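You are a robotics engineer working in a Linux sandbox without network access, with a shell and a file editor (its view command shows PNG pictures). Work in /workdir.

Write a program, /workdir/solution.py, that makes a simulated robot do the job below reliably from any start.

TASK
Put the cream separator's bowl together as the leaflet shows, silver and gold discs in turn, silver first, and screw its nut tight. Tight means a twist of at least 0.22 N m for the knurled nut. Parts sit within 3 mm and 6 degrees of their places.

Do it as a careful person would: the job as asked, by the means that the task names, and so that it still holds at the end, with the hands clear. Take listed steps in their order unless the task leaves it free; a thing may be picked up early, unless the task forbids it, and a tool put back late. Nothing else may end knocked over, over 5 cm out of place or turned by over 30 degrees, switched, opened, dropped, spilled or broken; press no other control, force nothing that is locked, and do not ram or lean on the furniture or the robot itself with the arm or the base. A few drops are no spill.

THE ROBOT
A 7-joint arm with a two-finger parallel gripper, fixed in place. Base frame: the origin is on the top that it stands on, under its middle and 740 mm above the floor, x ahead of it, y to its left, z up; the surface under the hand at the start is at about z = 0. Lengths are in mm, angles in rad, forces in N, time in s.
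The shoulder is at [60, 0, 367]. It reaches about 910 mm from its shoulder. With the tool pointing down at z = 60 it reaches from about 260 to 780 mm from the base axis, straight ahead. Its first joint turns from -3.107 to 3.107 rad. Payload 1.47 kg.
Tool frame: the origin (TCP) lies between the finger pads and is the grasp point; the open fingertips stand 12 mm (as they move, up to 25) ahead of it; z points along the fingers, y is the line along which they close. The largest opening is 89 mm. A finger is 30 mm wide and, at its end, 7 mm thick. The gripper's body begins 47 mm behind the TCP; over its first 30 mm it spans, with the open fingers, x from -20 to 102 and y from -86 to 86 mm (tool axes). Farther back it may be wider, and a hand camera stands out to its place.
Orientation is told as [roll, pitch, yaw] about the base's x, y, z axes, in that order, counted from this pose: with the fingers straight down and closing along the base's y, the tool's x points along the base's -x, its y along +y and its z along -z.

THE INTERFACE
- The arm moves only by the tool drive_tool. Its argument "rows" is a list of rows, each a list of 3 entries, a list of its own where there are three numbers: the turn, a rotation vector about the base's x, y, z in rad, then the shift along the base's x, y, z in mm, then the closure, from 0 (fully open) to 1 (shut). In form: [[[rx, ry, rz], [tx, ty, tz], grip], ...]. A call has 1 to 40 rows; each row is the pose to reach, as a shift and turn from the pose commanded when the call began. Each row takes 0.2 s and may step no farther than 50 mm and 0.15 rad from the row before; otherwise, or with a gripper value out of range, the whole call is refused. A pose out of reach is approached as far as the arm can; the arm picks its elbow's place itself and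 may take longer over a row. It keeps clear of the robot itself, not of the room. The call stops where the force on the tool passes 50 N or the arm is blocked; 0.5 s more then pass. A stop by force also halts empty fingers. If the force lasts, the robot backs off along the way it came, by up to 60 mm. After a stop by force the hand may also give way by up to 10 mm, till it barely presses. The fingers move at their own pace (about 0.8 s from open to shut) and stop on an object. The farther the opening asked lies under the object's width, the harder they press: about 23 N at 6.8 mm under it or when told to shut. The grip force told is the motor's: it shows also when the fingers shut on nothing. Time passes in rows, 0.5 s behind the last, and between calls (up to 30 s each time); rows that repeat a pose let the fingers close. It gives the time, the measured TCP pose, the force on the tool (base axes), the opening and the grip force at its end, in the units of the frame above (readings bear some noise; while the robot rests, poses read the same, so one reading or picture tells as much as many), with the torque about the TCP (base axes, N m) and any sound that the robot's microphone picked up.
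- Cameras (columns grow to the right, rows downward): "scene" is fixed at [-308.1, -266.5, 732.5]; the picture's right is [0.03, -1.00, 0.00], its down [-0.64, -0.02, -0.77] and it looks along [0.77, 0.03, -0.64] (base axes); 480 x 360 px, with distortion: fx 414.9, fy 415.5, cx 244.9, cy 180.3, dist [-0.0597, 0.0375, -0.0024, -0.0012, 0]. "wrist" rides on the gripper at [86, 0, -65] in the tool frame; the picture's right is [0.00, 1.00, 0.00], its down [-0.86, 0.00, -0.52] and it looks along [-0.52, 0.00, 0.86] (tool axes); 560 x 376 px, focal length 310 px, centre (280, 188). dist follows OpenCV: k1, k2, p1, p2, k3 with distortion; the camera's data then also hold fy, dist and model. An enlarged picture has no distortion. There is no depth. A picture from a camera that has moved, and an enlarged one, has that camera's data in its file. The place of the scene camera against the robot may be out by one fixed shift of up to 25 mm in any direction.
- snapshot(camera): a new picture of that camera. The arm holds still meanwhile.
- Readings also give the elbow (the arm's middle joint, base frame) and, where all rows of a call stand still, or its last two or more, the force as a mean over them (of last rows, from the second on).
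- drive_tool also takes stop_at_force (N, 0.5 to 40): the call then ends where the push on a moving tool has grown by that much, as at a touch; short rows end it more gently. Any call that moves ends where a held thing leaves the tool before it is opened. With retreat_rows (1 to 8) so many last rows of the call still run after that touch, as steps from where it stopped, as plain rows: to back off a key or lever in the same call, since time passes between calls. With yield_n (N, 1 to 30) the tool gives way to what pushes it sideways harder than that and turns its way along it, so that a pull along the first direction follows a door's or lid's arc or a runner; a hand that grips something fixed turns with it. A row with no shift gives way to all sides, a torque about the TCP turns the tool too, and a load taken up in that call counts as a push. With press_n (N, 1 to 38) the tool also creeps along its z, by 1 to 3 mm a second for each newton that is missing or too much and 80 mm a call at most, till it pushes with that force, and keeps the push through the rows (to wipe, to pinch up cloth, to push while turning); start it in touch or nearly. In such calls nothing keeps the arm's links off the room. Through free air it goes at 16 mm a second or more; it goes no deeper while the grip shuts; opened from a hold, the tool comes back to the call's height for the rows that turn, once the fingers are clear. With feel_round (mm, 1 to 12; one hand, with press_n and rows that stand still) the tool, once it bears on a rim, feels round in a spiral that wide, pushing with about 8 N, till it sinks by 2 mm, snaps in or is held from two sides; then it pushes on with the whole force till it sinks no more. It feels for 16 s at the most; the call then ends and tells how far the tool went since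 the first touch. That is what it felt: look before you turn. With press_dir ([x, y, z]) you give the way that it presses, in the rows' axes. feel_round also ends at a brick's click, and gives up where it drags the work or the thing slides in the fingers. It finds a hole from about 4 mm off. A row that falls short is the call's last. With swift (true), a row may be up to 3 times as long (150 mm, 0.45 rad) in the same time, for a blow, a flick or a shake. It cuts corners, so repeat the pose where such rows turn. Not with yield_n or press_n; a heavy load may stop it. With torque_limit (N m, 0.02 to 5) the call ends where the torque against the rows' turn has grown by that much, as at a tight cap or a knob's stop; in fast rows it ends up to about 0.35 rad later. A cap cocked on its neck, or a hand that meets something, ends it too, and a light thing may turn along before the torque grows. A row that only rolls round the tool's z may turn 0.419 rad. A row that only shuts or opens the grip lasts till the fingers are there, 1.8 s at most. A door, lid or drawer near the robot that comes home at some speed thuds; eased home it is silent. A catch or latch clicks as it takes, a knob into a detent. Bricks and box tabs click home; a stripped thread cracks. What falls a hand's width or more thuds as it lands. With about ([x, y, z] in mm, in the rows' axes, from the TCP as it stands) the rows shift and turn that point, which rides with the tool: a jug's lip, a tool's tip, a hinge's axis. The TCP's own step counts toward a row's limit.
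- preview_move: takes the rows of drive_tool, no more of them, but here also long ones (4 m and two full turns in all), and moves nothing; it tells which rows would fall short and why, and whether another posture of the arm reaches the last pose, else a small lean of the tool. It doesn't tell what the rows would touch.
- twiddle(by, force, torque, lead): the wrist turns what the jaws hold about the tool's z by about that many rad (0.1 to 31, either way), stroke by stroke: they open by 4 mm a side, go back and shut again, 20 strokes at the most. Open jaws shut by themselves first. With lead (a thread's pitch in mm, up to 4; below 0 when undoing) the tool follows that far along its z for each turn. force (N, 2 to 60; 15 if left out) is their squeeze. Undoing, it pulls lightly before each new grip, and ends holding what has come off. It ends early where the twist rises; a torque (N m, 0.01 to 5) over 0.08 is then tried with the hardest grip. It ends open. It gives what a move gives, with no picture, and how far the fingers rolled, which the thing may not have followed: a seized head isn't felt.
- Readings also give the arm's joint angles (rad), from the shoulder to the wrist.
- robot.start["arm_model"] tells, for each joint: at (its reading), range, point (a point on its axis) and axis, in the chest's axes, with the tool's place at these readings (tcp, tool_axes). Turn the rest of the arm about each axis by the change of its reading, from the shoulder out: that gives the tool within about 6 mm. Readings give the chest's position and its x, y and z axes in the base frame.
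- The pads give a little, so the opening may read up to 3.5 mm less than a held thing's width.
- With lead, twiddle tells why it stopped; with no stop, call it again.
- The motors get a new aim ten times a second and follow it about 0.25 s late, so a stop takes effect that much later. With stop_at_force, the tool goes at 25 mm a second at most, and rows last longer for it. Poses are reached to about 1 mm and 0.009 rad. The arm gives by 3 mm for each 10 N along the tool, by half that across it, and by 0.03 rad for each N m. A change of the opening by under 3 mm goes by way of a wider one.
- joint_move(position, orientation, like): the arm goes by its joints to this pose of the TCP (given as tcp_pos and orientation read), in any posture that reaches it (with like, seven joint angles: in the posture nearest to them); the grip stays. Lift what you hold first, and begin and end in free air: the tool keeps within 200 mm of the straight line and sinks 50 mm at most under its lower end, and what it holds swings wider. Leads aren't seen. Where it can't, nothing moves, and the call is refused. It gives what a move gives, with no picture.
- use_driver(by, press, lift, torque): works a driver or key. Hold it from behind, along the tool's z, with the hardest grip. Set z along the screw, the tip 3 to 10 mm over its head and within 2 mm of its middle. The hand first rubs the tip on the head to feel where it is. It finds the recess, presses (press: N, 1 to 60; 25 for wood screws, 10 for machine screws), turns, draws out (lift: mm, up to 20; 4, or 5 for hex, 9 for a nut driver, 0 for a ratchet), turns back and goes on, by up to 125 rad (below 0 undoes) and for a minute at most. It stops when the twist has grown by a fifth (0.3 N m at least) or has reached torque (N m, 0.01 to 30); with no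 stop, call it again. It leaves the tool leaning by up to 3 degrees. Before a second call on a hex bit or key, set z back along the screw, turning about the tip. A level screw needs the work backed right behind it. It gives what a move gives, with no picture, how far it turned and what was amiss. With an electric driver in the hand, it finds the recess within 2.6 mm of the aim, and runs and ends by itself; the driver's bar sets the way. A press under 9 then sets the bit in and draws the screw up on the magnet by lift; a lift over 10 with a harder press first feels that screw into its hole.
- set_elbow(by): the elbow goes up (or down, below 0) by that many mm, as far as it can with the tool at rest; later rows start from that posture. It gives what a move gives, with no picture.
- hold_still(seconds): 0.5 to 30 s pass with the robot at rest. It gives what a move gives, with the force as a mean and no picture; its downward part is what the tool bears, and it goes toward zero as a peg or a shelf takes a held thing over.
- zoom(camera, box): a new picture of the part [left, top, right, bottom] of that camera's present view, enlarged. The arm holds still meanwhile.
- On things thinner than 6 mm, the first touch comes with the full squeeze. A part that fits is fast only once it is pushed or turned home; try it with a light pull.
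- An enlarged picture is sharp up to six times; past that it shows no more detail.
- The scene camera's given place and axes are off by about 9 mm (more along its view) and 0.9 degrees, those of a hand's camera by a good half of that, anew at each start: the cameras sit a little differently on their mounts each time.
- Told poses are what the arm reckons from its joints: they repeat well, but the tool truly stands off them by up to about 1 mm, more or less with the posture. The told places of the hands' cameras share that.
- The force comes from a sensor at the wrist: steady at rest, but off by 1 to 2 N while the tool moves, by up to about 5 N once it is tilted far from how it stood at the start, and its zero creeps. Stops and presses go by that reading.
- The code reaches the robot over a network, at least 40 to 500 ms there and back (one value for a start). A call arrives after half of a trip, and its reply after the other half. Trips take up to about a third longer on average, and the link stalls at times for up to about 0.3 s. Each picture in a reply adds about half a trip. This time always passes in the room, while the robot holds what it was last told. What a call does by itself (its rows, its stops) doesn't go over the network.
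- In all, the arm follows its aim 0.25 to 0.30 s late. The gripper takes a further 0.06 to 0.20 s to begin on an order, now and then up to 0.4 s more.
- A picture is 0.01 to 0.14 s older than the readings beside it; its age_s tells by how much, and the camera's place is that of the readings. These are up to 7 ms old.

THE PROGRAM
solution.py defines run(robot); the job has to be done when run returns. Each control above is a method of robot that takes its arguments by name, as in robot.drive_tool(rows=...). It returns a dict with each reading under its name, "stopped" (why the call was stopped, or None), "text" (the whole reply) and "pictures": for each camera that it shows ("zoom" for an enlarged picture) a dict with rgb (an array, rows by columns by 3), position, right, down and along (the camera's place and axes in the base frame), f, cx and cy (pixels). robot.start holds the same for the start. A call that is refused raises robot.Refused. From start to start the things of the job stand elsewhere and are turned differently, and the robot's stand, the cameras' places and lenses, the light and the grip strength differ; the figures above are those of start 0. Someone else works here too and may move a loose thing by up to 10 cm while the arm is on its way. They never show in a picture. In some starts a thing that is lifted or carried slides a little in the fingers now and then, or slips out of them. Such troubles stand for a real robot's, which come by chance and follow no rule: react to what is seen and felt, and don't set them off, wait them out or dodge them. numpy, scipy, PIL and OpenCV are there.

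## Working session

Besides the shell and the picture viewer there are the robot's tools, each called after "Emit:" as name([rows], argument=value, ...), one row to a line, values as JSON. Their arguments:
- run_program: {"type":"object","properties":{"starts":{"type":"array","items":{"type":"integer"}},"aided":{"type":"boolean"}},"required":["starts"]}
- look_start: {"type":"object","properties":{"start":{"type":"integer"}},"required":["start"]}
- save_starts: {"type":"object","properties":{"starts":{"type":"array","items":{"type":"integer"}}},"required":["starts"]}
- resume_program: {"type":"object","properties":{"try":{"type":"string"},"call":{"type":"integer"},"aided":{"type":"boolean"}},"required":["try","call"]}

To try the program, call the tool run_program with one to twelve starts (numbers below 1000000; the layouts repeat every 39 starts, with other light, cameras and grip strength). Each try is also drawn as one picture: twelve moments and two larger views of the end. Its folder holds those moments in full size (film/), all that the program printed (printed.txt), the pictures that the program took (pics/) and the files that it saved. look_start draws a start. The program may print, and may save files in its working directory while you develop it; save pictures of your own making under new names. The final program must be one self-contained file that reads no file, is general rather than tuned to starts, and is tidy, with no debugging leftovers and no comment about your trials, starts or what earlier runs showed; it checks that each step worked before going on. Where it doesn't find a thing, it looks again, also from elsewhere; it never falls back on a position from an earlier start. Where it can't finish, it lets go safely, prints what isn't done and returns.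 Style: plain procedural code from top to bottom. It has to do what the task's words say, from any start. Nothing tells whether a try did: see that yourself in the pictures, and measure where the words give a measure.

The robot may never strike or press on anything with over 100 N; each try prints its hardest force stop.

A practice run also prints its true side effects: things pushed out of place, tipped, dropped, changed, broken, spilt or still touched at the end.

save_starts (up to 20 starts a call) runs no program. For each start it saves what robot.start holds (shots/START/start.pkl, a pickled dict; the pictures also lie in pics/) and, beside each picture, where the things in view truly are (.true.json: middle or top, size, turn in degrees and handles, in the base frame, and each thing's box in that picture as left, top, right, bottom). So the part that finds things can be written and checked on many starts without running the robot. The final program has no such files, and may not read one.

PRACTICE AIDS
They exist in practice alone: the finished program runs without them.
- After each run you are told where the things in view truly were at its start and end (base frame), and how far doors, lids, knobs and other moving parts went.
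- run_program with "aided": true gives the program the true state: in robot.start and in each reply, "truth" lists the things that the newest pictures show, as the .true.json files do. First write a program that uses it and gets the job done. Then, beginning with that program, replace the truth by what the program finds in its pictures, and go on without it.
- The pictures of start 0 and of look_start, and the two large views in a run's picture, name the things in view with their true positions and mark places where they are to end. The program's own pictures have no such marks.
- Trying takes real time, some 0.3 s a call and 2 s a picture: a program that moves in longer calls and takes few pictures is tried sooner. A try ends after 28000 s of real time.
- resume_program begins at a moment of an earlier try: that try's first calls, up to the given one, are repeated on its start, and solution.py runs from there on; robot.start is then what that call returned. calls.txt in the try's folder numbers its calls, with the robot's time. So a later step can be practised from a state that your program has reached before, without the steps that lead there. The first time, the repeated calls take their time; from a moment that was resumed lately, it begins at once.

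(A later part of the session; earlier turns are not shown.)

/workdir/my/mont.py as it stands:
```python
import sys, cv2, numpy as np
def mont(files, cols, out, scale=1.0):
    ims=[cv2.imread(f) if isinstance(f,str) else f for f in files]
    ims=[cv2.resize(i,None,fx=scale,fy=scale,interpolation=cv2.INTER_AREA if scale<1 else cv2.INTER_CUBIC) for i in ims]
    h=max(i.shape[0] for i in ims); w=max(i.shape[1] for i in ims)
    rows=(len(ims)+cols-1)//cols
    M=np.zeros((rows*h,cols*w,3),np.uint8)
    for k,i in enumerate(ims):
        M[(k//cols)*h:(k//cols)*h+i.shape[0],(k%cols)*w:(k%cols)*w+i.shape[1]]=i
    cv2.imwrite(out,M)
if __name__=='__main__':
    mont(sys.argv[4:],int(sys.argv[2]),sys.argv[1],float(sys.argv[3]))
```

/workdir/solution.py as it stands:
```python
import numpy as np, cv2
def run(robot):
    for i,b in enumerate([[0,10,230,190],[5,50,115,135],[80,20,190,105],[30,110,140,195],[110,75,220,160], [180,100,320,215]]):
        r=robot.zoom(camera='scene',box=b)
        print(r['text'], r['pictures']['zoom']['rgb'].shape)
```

View /workdir/my/m1.png

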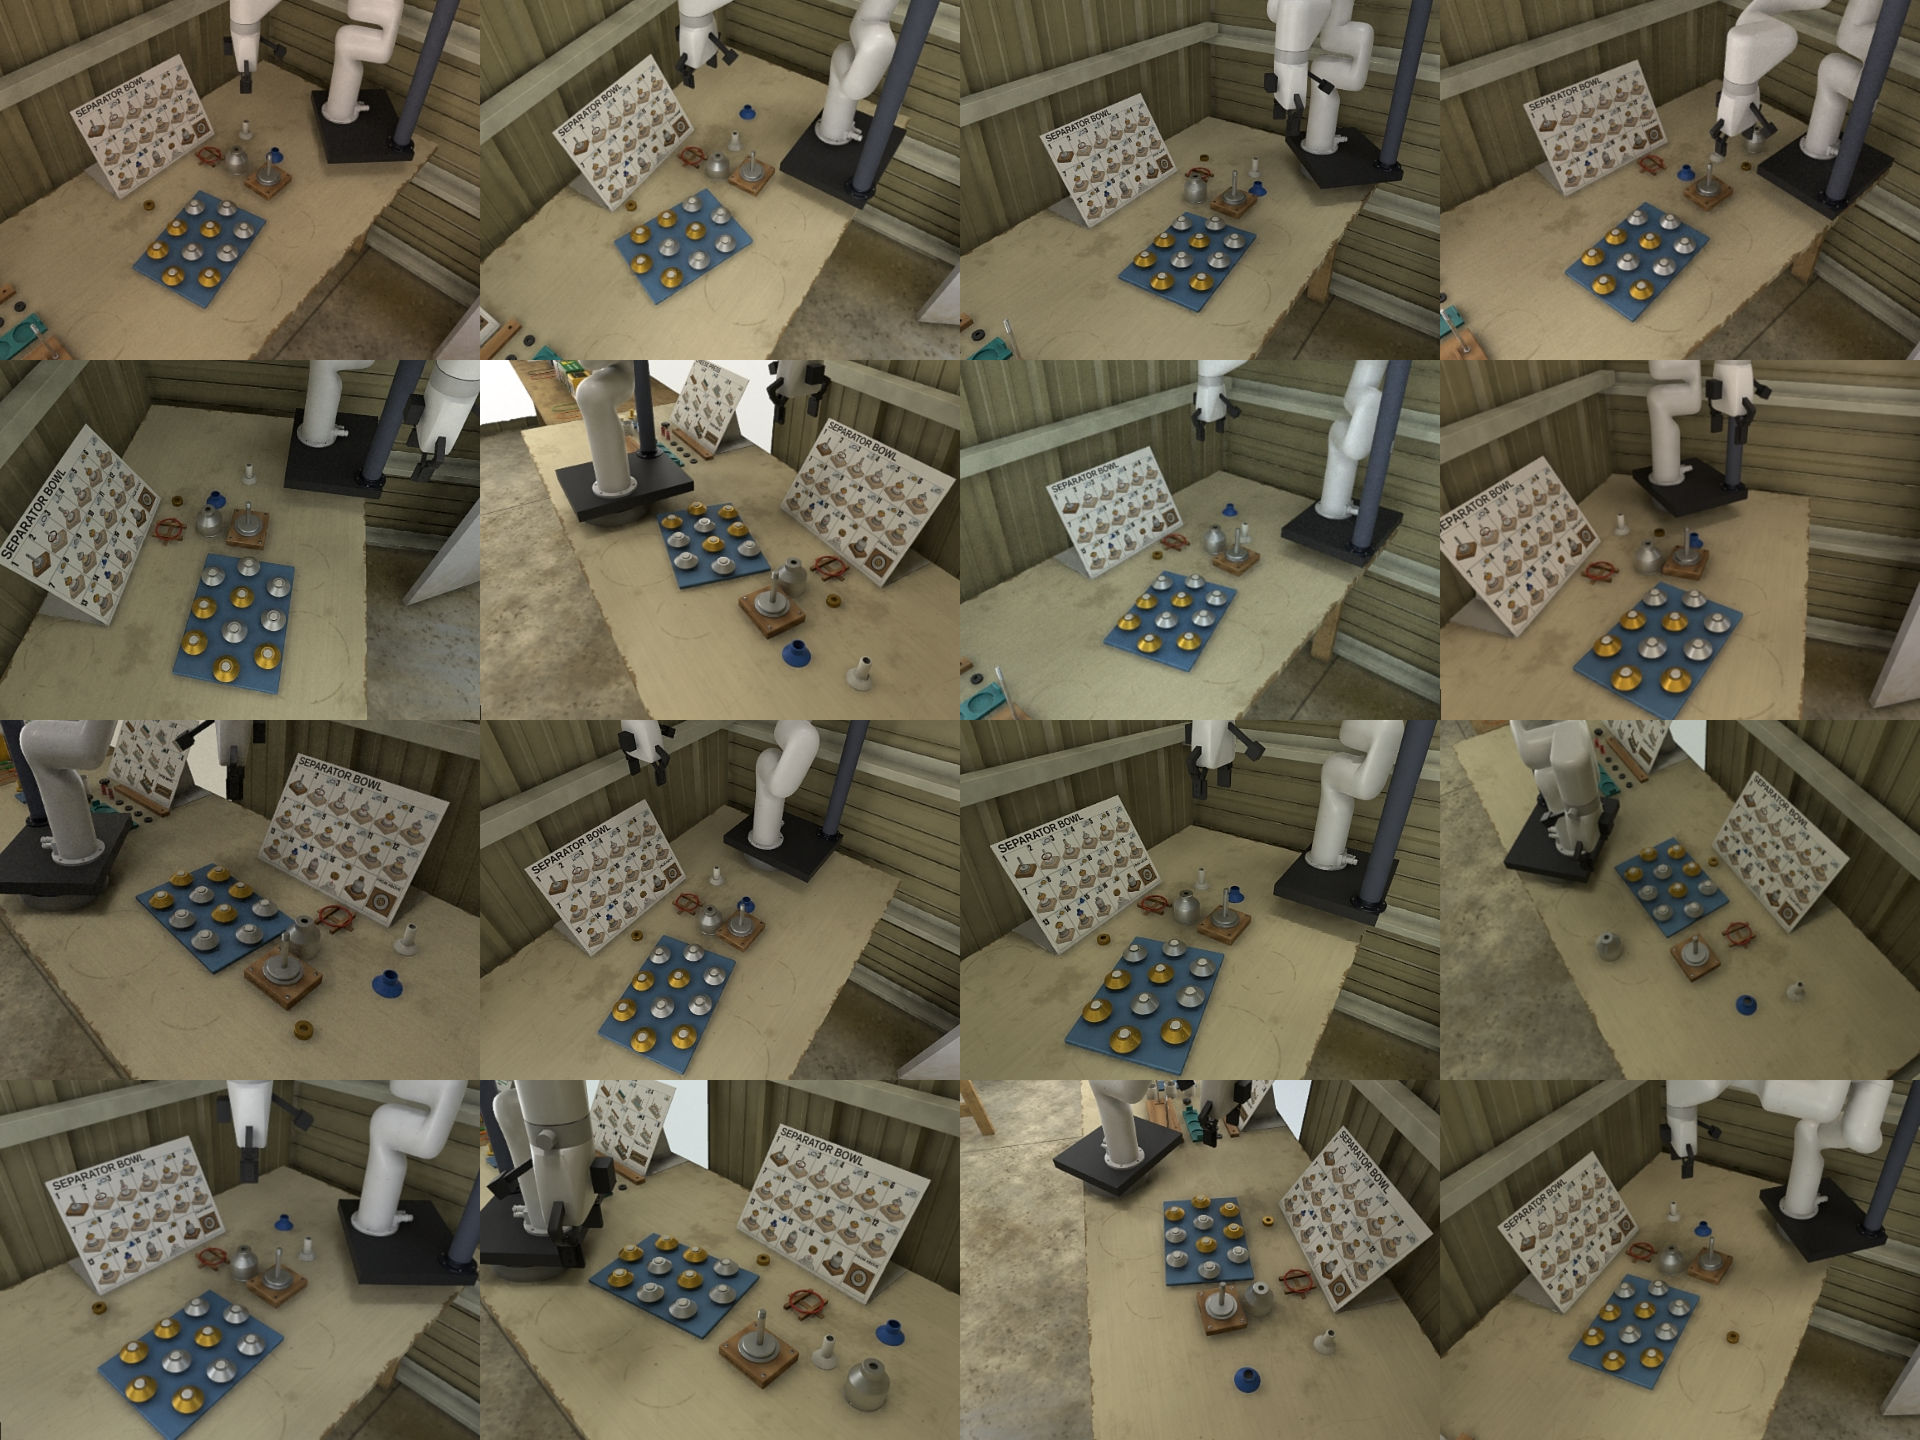

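View /workdir/my/m2.png

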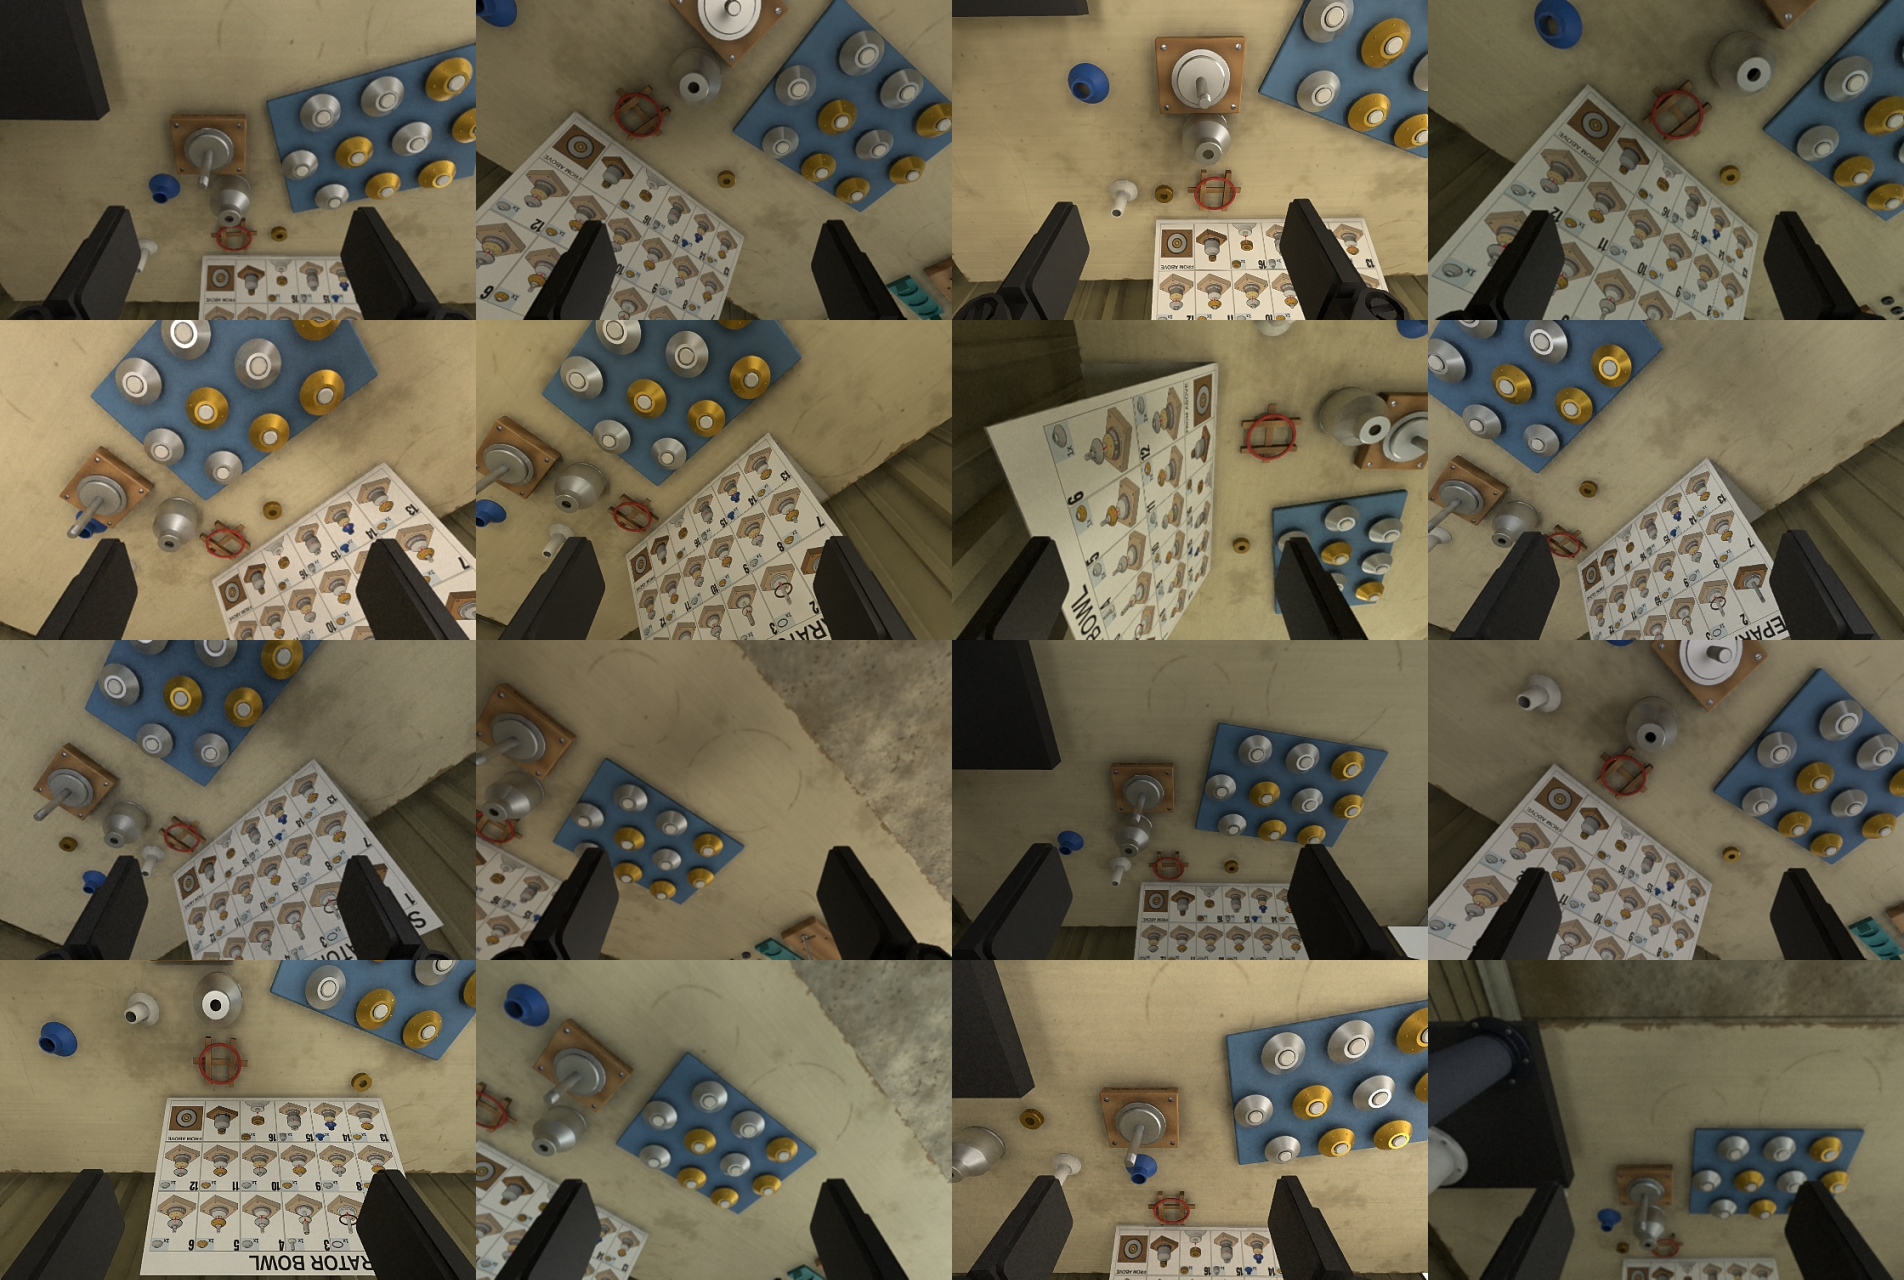

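```bash
cd /workdir && cat > my/explib.py <<'EOF'
import numpy as np, cv2, pickle
from scipy.spatial.transform import Rotation as Rot
R0=np.diag([-1.,1,-1])
def rot_of(r): return Rot.from_euler('xyz',r['orientation']).as_matrix()@R0
def rpy(R): return Rot.from_matrix(R@R0).as_euler('xyz')
def tool_R(az,tilt):
    # az: horizontal direction of tool +x (camera side); tilt>0 raises the camera
    return Rot.from_euler('z',az-np.pi).as_matrix()@Rot.from_euler('y',tilt).as_matrix()@R0
CAM=np.array([86.,0,-65])
class S: pass
def init(robot):
    S.robot=robot; S.r=robot.start; S.grip=0.
def call(name,**k):
    r=getattr(S.robot,name)(**k)
    if 'tcp_pos' in r: S.r=r
    return r
def go(p,R=None,grip=None,step=45,rstep=0.14,hold=0,**k):
    p0=np.array(S.r['tcp_pos']); Rn=rot_of(S.r)
    if R is None: R=Rn
    if grip is not None: S.grip=grip
    rv=Rot.from_matrix(R@Rn.T).as_rotvec(); d=np.array(p,float)-p0
    n=int(max(1,np.ceil(np.linalg.norm(d)/step),np.ceil(np.linalg.norm(rv)/rstep)))
    assert n+hold<=40,n
    rows=[[list(rv*i/n),list(d*i/n),S.grip] for i in list(range(1,n+1))+[n]*hold]
    r=call('drive_tool',rows=rows,**k)
    print('go',np.round(p,1),'->',r['tcp_pos'],'F',r['ft_force'],'M',r['moment'],'w',r['grip_width'],r['grasp_force'],r['stopped'],'t',r['time_s'])
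    return r
def jm(p,R,like=None):
    k=dict(position=list(map(float,p)),orientation=list(map(float,rpy(R))))
    if like is not None: k['like']=list(map(float,like))
    r=call('joint_move',**k)
    print('jm',np.round(p,1),'->',r['tcp_pos'],r['joint angles'],r['stopped'],'t',r['time_s'])
    return r
def proj(c,P):
    d=np.asarray(P,float)-c['position']
    x=d@c['right']/(d@c['along']); y=d@c['down']/(d@c['along'])
    return np.stack([c['f']*x+c['cx'],c.get('fy',c['f'])*y+c['cy']],-1)
def zoom_at(cam,c,P,mm):
    u,v=proj(c,P); h=c['f']*mm/2/((np.asarray(P)-c['position'])@c['along'])
    H,W=c['rgb'].shape[:2]; w=h*W/H
    b=[max(0,u-w),max(0,v-h),min(W,u+w),min(H,v+h)]
    return call('zoom',camera=cam,box=[float(x) for x in b])['pictures']['zoom']
def view(P,az,tilt,dist,off=0):
    R=tool_R(az,tilt); al=R@np.array([-.5164,0,.8564]); dn=R@np.array([-.8564,0,-.5164])
    return np.array(P,float)-al*dist+dn*off-R@CAM,R
EOF
python3 - <<'EOF'
import sys; sys.path.insert(0,'/workdir/my')
from explib import *
print(tool_R(0,0.54))
s=pickle.load(open('/workdir/shots/2/start.pkl','rb'))
c=s['pictures']['scene']; print({k:v for k,v in c.items() if k!='rgb'})
import json
c=json.load(open('/workdir/runs/003_start2/pics/006_zoom.json'))
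for (u,v,z) in [((1502-910)/910*480,(1828-1357)/910*480,35),((1300-910)/910*480,(1667-1357)/910*480,81),((1631-910)/910*480,(1631-1357)/910*480,62)]:
    d=np.array(c['along'])+np.array(c['right'])*(u-c['cx'])/c['f']+np.array(c['down'])*(v-c['cy'])/c['f']
    p=np.array(c['position']); print(p+d*(z-p[2])/d[2])
print(s['joint angles'],s['arm_model'])
EOF
```

```text
[[ 8.57708681e-01  1.22464680e-16  5.14135992e-01]
 [ 1.05039019e-16 -1.00000000e+00  6.29634997e-17]
 [ 5.14135992e-01  0.00000000e+00 -8.57708681e-01]]
{'position': array([441.2, 679.6, 917.6]), 'right': array([-0.9986, -0.0534,  0.    ]), 'down': array([-0.0451,  0.8439, -0.5346]), 'along': array([ 0.0285, -0.5339, -0.8451]), 'f': 424.3, 'cx': 244.9, 'cy': 180.3, 'fy': 424.9, 'dist': array([-0.0597,  0.0375, -0.0024, -0.0012,  0.    ]), 'model': 'radial', 'age_s': 0.033}
[401.13522963 116.71769999  35.        ]
[487.81065829  71.81955239  81.        ]
[349.2462315   31.59531853  62.        ]
[1.588, -0.6, -1.19, 2.119, -0.576, 1.318, -2.513] {'at': [1.5879, -0.60022, -1.19014, 2.11883, -0.57596, 1.31825, -2.51362], 'range': [[-3.05433, 3.05433], [-2.02458, 2.05949], [-3.05433, 3.05433], [-0.05236, 3.15905], [-3.05433, 3.05433], [-1.65806, 3.10669], [-3.05433, 3.05433]], 'point': [[60.0, 0.0, 0.0], [60.0, 0.0, 0.0], [62.8, -165.5, 241.8], [111.3, -148.5, 252.9], [417.3, 22.2, 230.0], [417.3, 22.2, 230.0], [478.9, 66.6, 133.0]], 'axis': [[0.0, 0.0, 1.0], [-0.9999, -0.0171, 0.0], [0.0096, -0.5647, 0.8252], [-0.3846, 0.7597, 0.5243], [0.7829, 0.5694, -0.2508], [-0.589, 0.8082, -0.0035], [0.0013, -0.0034, -1.0]], 'slides': [False, False, False, False, False, False, False], 'tcp': [479.1, 66.1, -16.8], 'tool_axes': [[-1.0, -0.0018, -0.0013], [-0.0018, 1.0, -0.0034], [0.0013, -0.0034, -1.0]]}
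```

```bash
cd /workdir && cat my/explib.py > solution.py && cat >> solution.py <<'EOF'
def run(robot):
    init(robot)
    T={t['name']:np.array(t['centre']) for t in robot.start['truth']['things']} if isinstance(robot.start['truth'],dict) else {t['name']:np.array(t['centre']) for t in robot.start['truth']}
    print(type(robot.start['truth']), T)
    B=np.array([401,85,60.])
    def shot(P,az,tilt,dist,off,things,j=True):
        p,R=view(P,az,tilt,dist,off)
        try:
            jm(p,R)
        except robot.Refused as e:
            print('refused',e); return
        r=call('snapshot',camera='wrist'); c=r['pictures']['wrist']
        for Q,mm in things: zoom_at('wrist',c,Q,mm)
    shot(B,0,0.54,260,40,[(B,130)])
    sc=call('snapshot',camera='scene')['pictures']['scene']
    zoom_at('scene',sc,np.array(S.r['tcp_pos'])+[0,25,60],330)
    shot([551,-58,14],0,0.54,260,40,[([551,-58,14],110)])
    shot([550,261,32],0,0.54,220,40,[([550,261,32],80),([455,272,32],80)])
    shot([392,-235,17],0,0.54,220,40,[([392,-235,17],80)])
    shot([683,89,7],0,0.54,260,40,[([683,89,7],60)])
    # side views
    shot(B+[0,0,60],np.pi,-0.3,300,0,[(B,150),([486,39,41],110),([341,-3,31],90)])
    shot(B+[0,0,60],np.pi/2+0.5,-0.5,300,0,[(B,150),([486,39,41],110),([341,-3,31],90),([392,-235,17],70)])
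    print(S.r['text'])
EOF
```

```text
(no output)
```

Emit:
run_program(starts=[2], aided=true)

```text
start 2: the program ran to its end; ended at 29 s after 29 calls; force stops 0; side effects: none; picture: runs/004_start2/film.png
truly, at the start (base frame, mm): silver disc middle [601.0, 336.0, 32.0], turned -124.0 degrees; gold disc middle [556.0, 421.0, 32.0], turned -124.0 degrees; silver disc middle [505.0, 346.0, 32.0], turned -124.0 degrees; gold disc middle [696.0, 326.0, 32.0], turned -124.0 degrees; silver disc middle [595.0, 177.0, 32.0], turned -124.0 degrees; gold disc middle [651.0, 410.0, 32.0], turned -124.0 degrees; silver disc middle [455.0, 272.0, 32.0], turned -124.0 degrees; gold disc middle [550.0, 261.0, 32.0], turned -124.0 degrees; silver disc middle [500.0, 187.0, 32.0], turned -124.0 degrees; gold disc middle [646.0, 251.0, 32.0], turned -124.0 degrees; sealing ring middle [551.0, -58.0, 14.0], turned -144.0 degrees; distributor middle [341.0, -3.0, 31.0], turned 10.0 degrees; necked disc middle [392.0, -235.0, 17.0], turned 80.0 degrees; bowl hood middle [486.0, 39.0, 41.0], turned -149.0 degrees; knurled nut middle [683.0, 89.0, 7.0], turned -144.0 degrees; ring rest middle [551.0, -58.0, 6.0], turned -144.0 degrees
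truly, at the end (base frame, mm): silver disc middle [601.0, 336.0, 32.0], turned -124.0 degrees; gold disc middle [556.0, 421.0, 32.0], turned -124.0 degrees; silver disc middle [505.0, 346.0, 32.0], turned -124.0 degrees; gold disc middle [696.0, 326.0, 32.0], turned -124.0 degrees; silver disc middle [595.0, 177.0, 32.0], turned -124.0 degrees; gold disc middle [651.0, 410.0, 32.0], turned -124.0 degrees; silver disc middle [455.0, 272.0, 32.0], turned -124.0 degrees; gold disc middle [550.0, 261.0, 32.0], turned -124.0 degrees; silver disc middle [500.0, 187.0, 32.0], turned -124.0 degrees; gold disc middle [646.0, 251.0, 32.0], turned -124.0 degrees; sealing ring middle [551.0, -58.0, 14.0], turned -144.0 degrees; distributor middle [341.0, -3.0, 31.0], turned 10.0 degrees; necked disc middle [392.0, -235.0, 17.0], turned 80.0 degrees; bowl hood middle [486.0, 39.0, 41.0], turned -149.0 degrees; knurled nut middle [683.0, 89.0, 7.0], turned -144.0 degrees; drying board middle [576.0, 299.0, 22.0], turned -124.0 degrees
<class 'list'> {'silver disc': array([500., 187.,  32.]), 'gold disc': array([646., 251.,  32.]), 'sealing ring': array([551., -58.,  14.]), 'distributor': array([341.,  -3.,  31.]), 'necked disc': array([ 392., -235.,   17.]), 'bowl hood': array([486.,  39.,  41.]), 'knurled nut': array([683.,  89.,   7.]), 'ring rest': array([551., -58.,   6.])}
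jm [321.3  85.  220.1] -> [333.1, 73.8, 219.6] [1.201, -1.33, -1.025, 3.072, -1.459, 1.234, 1.0] the arm was blocked (forearm on something outside); the commanded pose is now the measured one t 4.6
jm [471.3 -58.  174.1] -> [355.4, 67.7, 223.6] [1.215, -1.312, -1.089, 3.019, -1.517, 1.203, 0.997] the arm was blocked (forearm on something outside); the commanded pose is now the measured one t 7.1
jm [470.2 261.  152.1] -> [470.3, 261.2, 152.0] [0.588, 0.253, -0.031, 2.377, -1.415, 0.272, 1.904] None t 10.7
jm [ 312.2 -235.   137.1] -> [312.1, -235.6, 136.8] [-0.878, 0.311, -0.445, 2.679, -1.585, -0.653, 0.356] None t 14.4
jm [603.3  89.  167.1] -> [603.3, 87.4, 167.3] [-0.501, 0.442, 0.579, 2.197, -1.515, 0.22, 1.419] None t 18.0
jm [278.4  85.  283. ] -> [279.0, 84.8, 283.3] [-0.429, -0.675, 0.574, 2.635, -2.698, -0.833, -0.166] None t 22.1
jm [327.9 218.8 255.4] -> [327.9, 219.1, 255.8] [1.927, 0.752, -1.3, 1.939, -2.883, -1.079, 1.614] None t 27.1
time_s: 27.1
tcp_pos: [327.9, 219.1, 255.8]
orientation: [0.0, -0.501, -1.07]
ft_force: [0.4, -0.3, 0.1]
moment: [0.06, 0.02, -0.06]
grip_width: 88.8
grasp_force: 0.1
joint angles: [1.927, 0.752, -1.3, 1.939, -2.883, -1.079, 1.614]
elbow: [34.0, 215.0, 571.1]
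chest position: [-0.0, -0.2, 367.1]
chest axes: [[1.0, 0.0001, 0.0], [-0.0001, 1.0, 0.0], [0.0, 0.0, 1.0]]
hardest press of base, trunk or arm so far: 57 N
stops so far: 2
```

View /workdir/runs/004_start2/film.png

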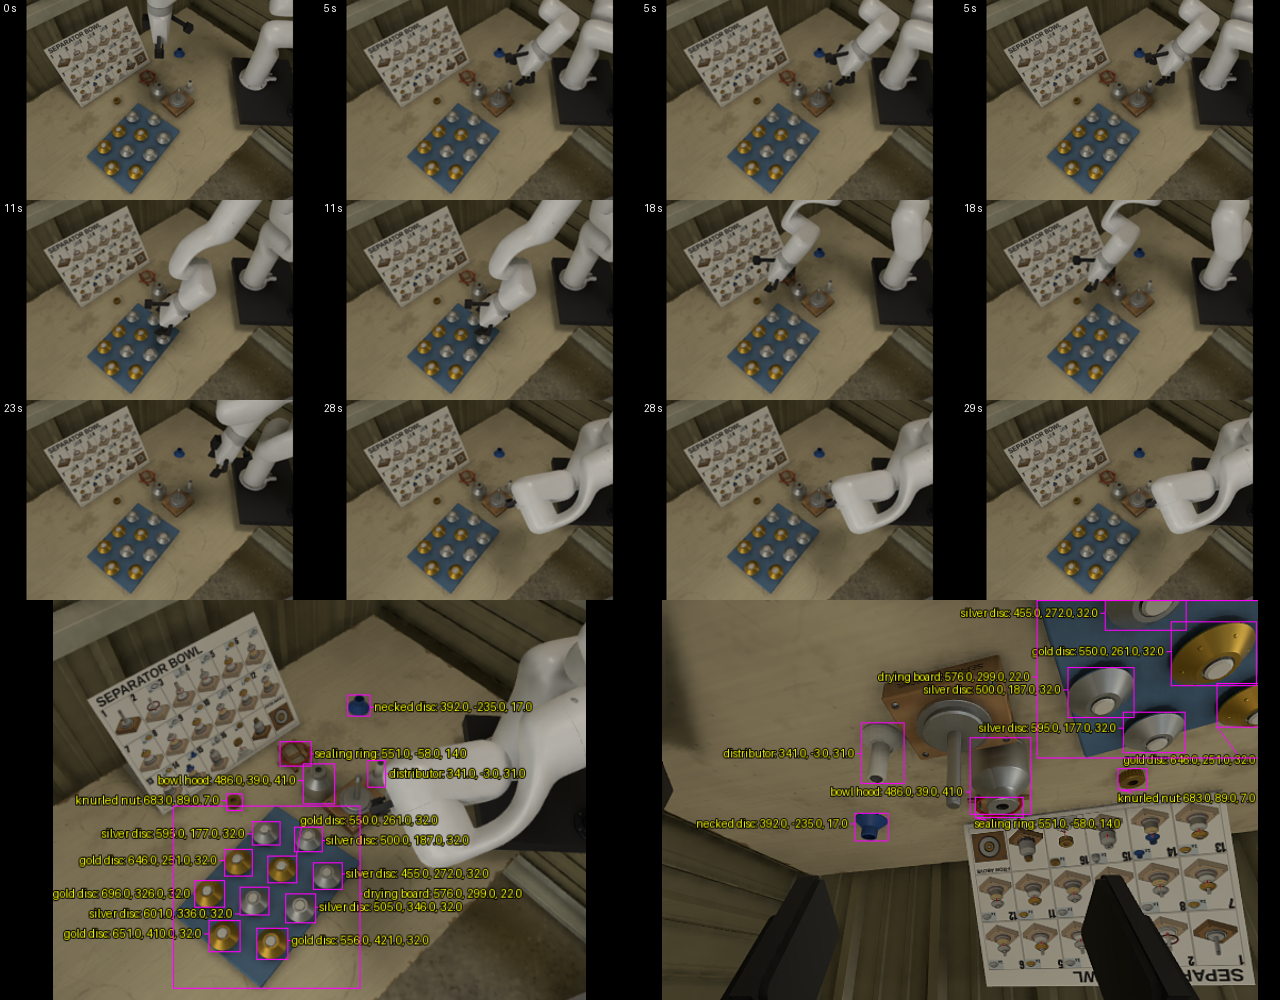

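```bash
cd /workdir && ls runs/004_start2/pics/*.png | xargs -n1 basename | tr '\n' ' '; cat runs/004_start2/calls.txt | cut -c1-150; python3 my/mont.py my/m1.png 4 0.85 $(ls runs/004_start2/pics/*.png | tail -n +3)
```

```text
000_scene.png 000_wrist.png 002_wrist.png 003_zoom.png 005_scene.png 006_zoom.png 008_wrist.png 009_zoom.png 012_wrist.png 013_zoom.png 014_zoom.png 016_wrist.png 017_zoom.png 020_wrist.png 021_zoom.png 023_wrist.png 024_zoom.png 025_zoom.png 027_zoom.png 029_wrist.png 030_zoom.png 031_zoom.png 033_zoom.png 034_zoom.png 1 4.6 s joint_move
2 4.8 s snapshot
3 5.1 s zoom
4 5.5 s snapshot
5 5.8 s zoom
6 7.1 s joint_move
7 7.3 s snapshot
8 7.7 s zoom
9 10.7 s joint_move
10 10.9 s snapshot
11 11.3 s zoom
12 11.6 s zoom
13 14.4 s joint_move
14 14.6 s snapshot
15 14.9 s zoom
16 18.0 s joint_move
17 18.2 s snapshot
18 18.6 s zoom
19 22.1 s joint_move
20 22.4 s snapshot
21 22.7 s zoom
22 23.1 s zoom
23 23.4 s zoom
24 27.1 s joint_move
25 27.4 s snapshot
26 27.7 s zoom
27 28.1 s zoom
28 28.4 s zoom
29 28.7 s zoom
```

View /workdir/my/m1.png

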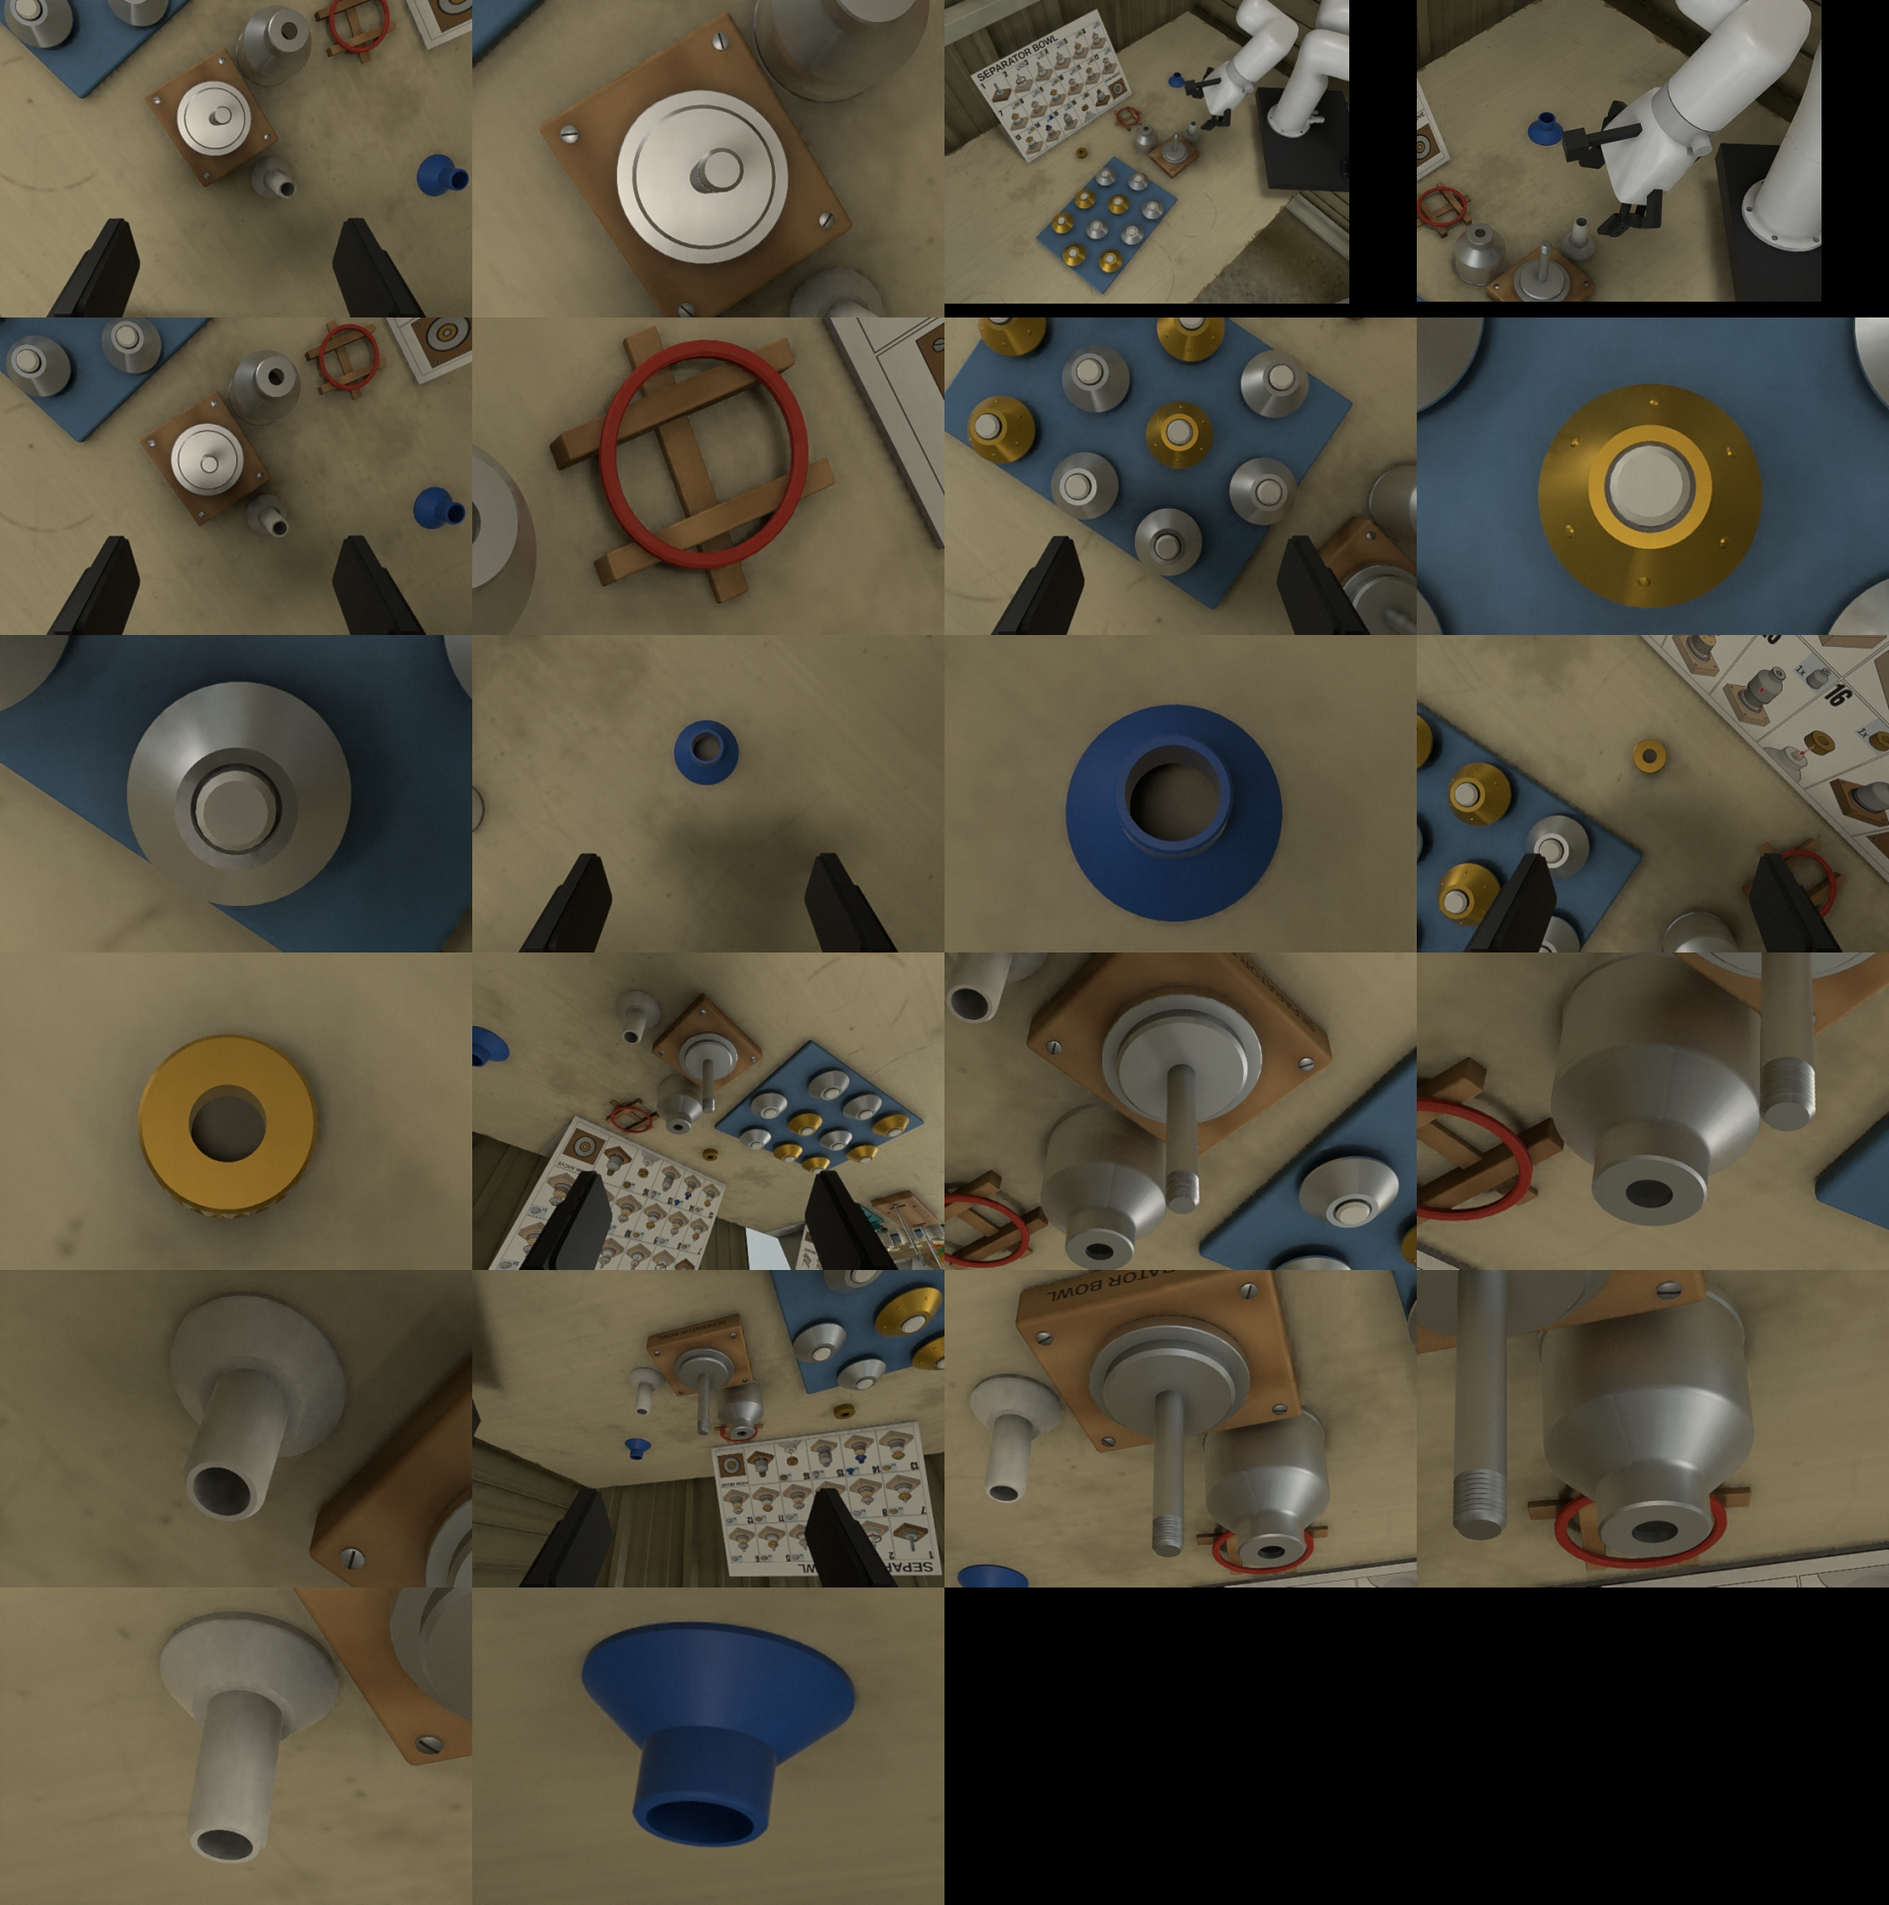

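```bash
cd /workdir && cat > my/kin.py <<'EOF'
def rodrigues(a, t):
    K = np.array([[0, -a[2], a[1]], [a[2], 0, -a[0]], [-a[1], a[0], 0]])
    return np.eye(3) + np.sin(t) * K + (1 - np.cos(t)) * K @ K
class Kin:
    def __init__(s,start):
        m=start['arm_model']; s.q0=np.array(m['at']); s.lim=np.array(m['range'])
        ch=np.array(start['chest position'])
        s.pt=np.array(m['point'])+ch; s.ax=np.array(m['axis']); s.ax/=np.linalg.norm(s.ax,axis=1)[:,None]
        s.tcp=np.array(m['tcp'])+ch; s.R=np.array(m['tool_axes']).T
        s.R=Rot.from_matrix(s.R).as_matrix()
    def fk(s,q):
        R=np.eye(3); t=np.zeros(3); P=[];A=[]
        for i in range(7):
            P.append(R@s.pt[i]+t); A.append(R@s.ax[i])
            Ri=rodrigues(s.ax[i],q[i]-s.q0[i])
            t=R@(s.pt[i]-Ri@s.pt[i])+t; R=R@Ri
        return R@s.tcp+t,R@s.R,np.array(P),np.array(A)
    def ik(s,p,R,q=None):
        if q is None:
            h=np.arctan2(p[1],p[0]-60); az=np.arctan2(R[1,0],R[0,0])
            j7=(0.785+h-(az-np.pi)+np.pi)%(2*np.pi)-np.pi
            q=np.array([h,0.3,0,1.9,0,0.9,j7])
        q=np.array(q,float)
        for it in range(60):
            pp,RR,P,A=s.fk(q)
            e=np.r_[(p-pp)/300,Rot.from_matrix(R@RR.T).as_rotvec(),-0.03*q[2],-0.01*q[4]]
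            J=np.vstack([np.cross(A,pp-P).T/300,A.T,0.03*np.eye(7)[2],0.01*np.eye(7)[4]])
            d=np.linalg.solve(J.T@J+1e-4*np.eye(7),J.T@e)
            d*=min(1,0.4/np.abs(d).max()); q=np.clip(q+d,s.lim[:,0]+.05,s.lim[:,1]-.05)
            if np.abs(d).max()<1e-3: break
        return q,np.linalg.norm(e[:6])*300
EOF
cat my/explib.py my/kin.py > /tmp/k.py && cat >> /tmp/k.py <<'EOF'
s=pickle.load(open('/workdir/shots/2/start.pkl','rb'))
K=Kin(s)
np.set_printoptions(precision=2,suppress=True,linewidth=200)
p,R,P,A=K.fk([1.927, 0.752, -1.3, 1.939, -2.883, -1.079, 1.614]); print(p,rpy(R),P[3])
p,R,P,A=K.fk(np.zeros(7)); print(p,R,P,A)
for r in (150,200,300,400,500,600,700,780,830):
  for az,t in ((0,.6),(np.pi/2,.6),(-np.pi/2,.6),(np.pi,.6),(np.pi,0)):
    q,e=K.ik(np.array([60.+r,0,40]),tool_R(az,t)); print(r,round(az,1),t,q,round(e,1),K.fk(q)[2][3])
EOF
python3 /tmp/k.py
```

```text
[327.74 219.61 255.82] [-0.   -0.5  -1.07] [ 34.03 214.74 571.48]
[ -40.87   -0.1  1249.38] [[-1.  0.  0.]
 [-0. -1.  0.]
 [ 0.  0.  1.]] [[  60.     -0.2   367.1 ]
 [  60.     -0.2   367.1 ]
 [  59.98   -0.17  660.13]
 [ 112.56   -0.09  660.15]
 [  35.14   -0.07 1002.65]
 [  35.14   -0.07 1002.65]
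 [ -40.88   -0.11 1099.58]] [[ 0.  0.  1.]
 [ 0.  1.  0.]
 [ 0.  0.  1.]
 [-0.  1. -0.]
 [ 0.  0.  1.]
 [-0.  1. -0.]
 [ 0.  0.  1.]]
150 0 0.6 [-0.08  0.2   0.02  3.11  3.    0.92 -3.  ] 109.9 [170.76  -7.71 643.36]
150 1.6 0.6 [-0.48  0.28  0.03  2.95  1.24  0.56  3.  ] 0.1 [177.38 -59.71 634.16]
150 -1.6 0.6 [ 0.49  0.28 -0.04  2.95 -1.24  0.56  3.  ] 83.6 [176.95  60.06 634.18]
150 3.1 0.6 [ 0.01  0.33 -0.01  2.8   0.01  0.62  3.  ] 39.9 [203.78   0.98 627.81]
150 3.1 0 [ 0.03  0.21  0.01  3.11  0.04 -0.33  3.  ] 113.8 [171.51   3.68 643.13]
200 0 0.6 [-0.02  0.25  0.01  3.11  3.    0.81 -3.  ] 36.9 [182.47  -1.96 638.47]
200 1.6 0.6 [-0.4   0.31  0.03  2.84  1.21  0.59  3.  ] 39.0 [189.9  -53.08 629.73]
200 -1.6 0.6 [ 0.41  0.31 -0.04  2.84 -1.21  0.59  3.  ] 43.0 [189.55  53.5  629.73]
200 3.1 0.6 [ 0.01  0.39 -0.01  2.64  0.01  0.71  3.  ] 40.0 [220.39   1.03 617.93]
200 3.1 0 [-0.01  0.25  0.01  3.11  0.01 -0.22  3.  ] 39.1 [183.79  -0.2  637.87]
300 0 0.6 [ 0.08  0.32 -0.06  2.81  3.    0.59 -3.  ] 22.9 [202.49   7.96 628.39]
300 1.6 0.6 [-0.31  0.42  0.04  2.58  1.1   0.64  3.  ] 112.9 [220.06 -49.15 613.32]
300 -1.6 0.6 [ 0.32  0.42 -0.05  2.58 -1.09  0.63  2.9 ] 0.1 [219.6   50.28 613.31]
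300 3.1 0.6 [ 0.01  0.55 -0.01  2.28  0.01  0.91  3.  ] 40.0 [258.36   1.21 589.12]
300 3.1 0 [ 0.02  0.32 -0.    2.81  0.07  0.01  3.  ] 26.7 [202.8    2.56 628.33]
400 0 0.6 [ 0.2   0.47 -0.16  2.48  3.    0.4  -2.98] 18.0 [236.82  26.86 605.1 ]
400 1.6 0.6 [-0.26  0.56  0.04  2.28  0.97  0.7   3.  ] 180.5 [254.74 -49.88 586.76]
400 -1.6 0.6 [ 0.28  0.56 -0.06  2.28 -0.95  0.69  2.67] 0.1 [253.81  53.16 586.72]
400 3.1 0.6 [ 0.01  0.75 -0.01  1.87  0.01  1.12  3.  ] 40.0 [298.78   1.26 544.93]
400 3.1 0 [ 0.02  0.46 -0.01  2.47  0.03  0.21  3.  ] 34.6 [237.72   2.63 605.95]
500 0 0.6 [ 0.38  0.67 -0.3   2.12  2.79  0.23 -2.59] 0.4 [271.52  66.55 565.71]
500 1.6 0.6 [-0.23  0.74  0.03  1.93  0.84  0.8   3.  ] 243.3 [291.5  -51.34 547.2 ]
500 -1.6 0.6 [ 0.26  0.74 -0.07  1.93 -0.81  0.79  2.45] 0.0 [290.09  57.27 547.09]
500 3.1 0.6 [ 0.    1.03 -0.01  1.32  0.01  1.39  3.  ] 40.3 [338.54   0.9  472.25]
500 3.1 0 [ 0.01  0.64 -0.01  2.09  0.02  0.41  3.  ] 37.4 [277.31   2.22 570.6 ]
600 0 0.6 [ 0.    0.85  0.    2.09  0.   -0.4  -0.  ] 0.0 [314.69   0.03 521.3 ]
600 1.6 0.6 [-0.2   0.98  0.03  1.47  0.72  0.95  3.  ] 305.2 [327.79 -52.78 486.11]
600 -1.6 0.6 [ 0.23  0.98 -0.07  1.47 -0.68  0.93  2.24] 0.0 [326.36  59.52 485.97]
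600 3.1 0.6 [ 0.    1.47 -0.    0.48  0.    1.79  3.  ] 57.6 [356.89   0.03 344.8 ]
600 3.1 0 [ 0.01  0.87 -0.01  1.63  0.01  0.64  3.  ] 38.9 [317.89   1.65 515.86]
700 0 0.6 [ 0.    1.03 -0.    1.66  0.   -0.14 -0.  ] 0.0 [337.78   0.07 474.25]
700 1.6 0.6 [-0.19  1.53  0.04  0.46  0.57  1.32  3.  ] 399.5 [350.07 -53.99 327.  ]
700 -1.6 0.6 [ 0.19  1.59 -0.06  0.35 -0.54  1.36  1.92] 0.0 [347.16  53.28 309.48]
700 3.1 0.6 [ 0.    1.64 -0.    0.13  0.    1.97  3.  ] 138.0 [348.44   0.02 293.31]
700 3.1 0 [ 0.    1.25 -0.01  0.9   0.01  0.99  3.  ] 40.5 [354.78   0.49 408.92]
780 0 0.6 [ 0.    1.25 -0.    1.17  0.    0.12  0.  ] 0.0 [354.84   0.02 408.44]
780 1.6 0.6 [-0.25  1.56  0.24  0.4   0.27  1.32  3.  ] 441.6 [347.76 -60.68 320.42]
780 -1.6 0.6 [ 0.18  1.63 -0.07  0.26 -0.47  1.4   1.86] 85.8 [345.88  46.96 298.6 ]
780 3.1 0.6 [ 0.01  1.32 -0.01  0.71  0.    1.7   3.  ] 212.3 [356.9    1.12 389.26]
780 3.1 0 [ 0.    1.58 -0.    0.26  0.    1.29  3.  ] 76.6 [352.44  -0.01 311.22]
830 0 0.6 [ 0.    1.65 -0.    0.41 -0.    0.48  0.  ] 1.2 [348.26  -0.05 292.6 ]
830 1.6 0.6 [-0.17  1.58  0.07  0.33  0.47  1.43  3.  ] 435.2 [349.05 -46.54 312.84]
830 -1.6 0.6 [ 0.18  1.75 -0.14  0.02 -0.36  1.46  1.76] 126.8 [335.78  43.34 263.69]
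830 3.1 0.6 [ 0.01  1.35 -0.01  0.64 -0.    1.73  3.  ] 261.3 [357.45   2.05 379.83]
830 3.1 0 [ 0.    1.71 -0.    0.01 -0.    1.38  3.  ] 111.3 [342.63   0.06 273.5 ]
```

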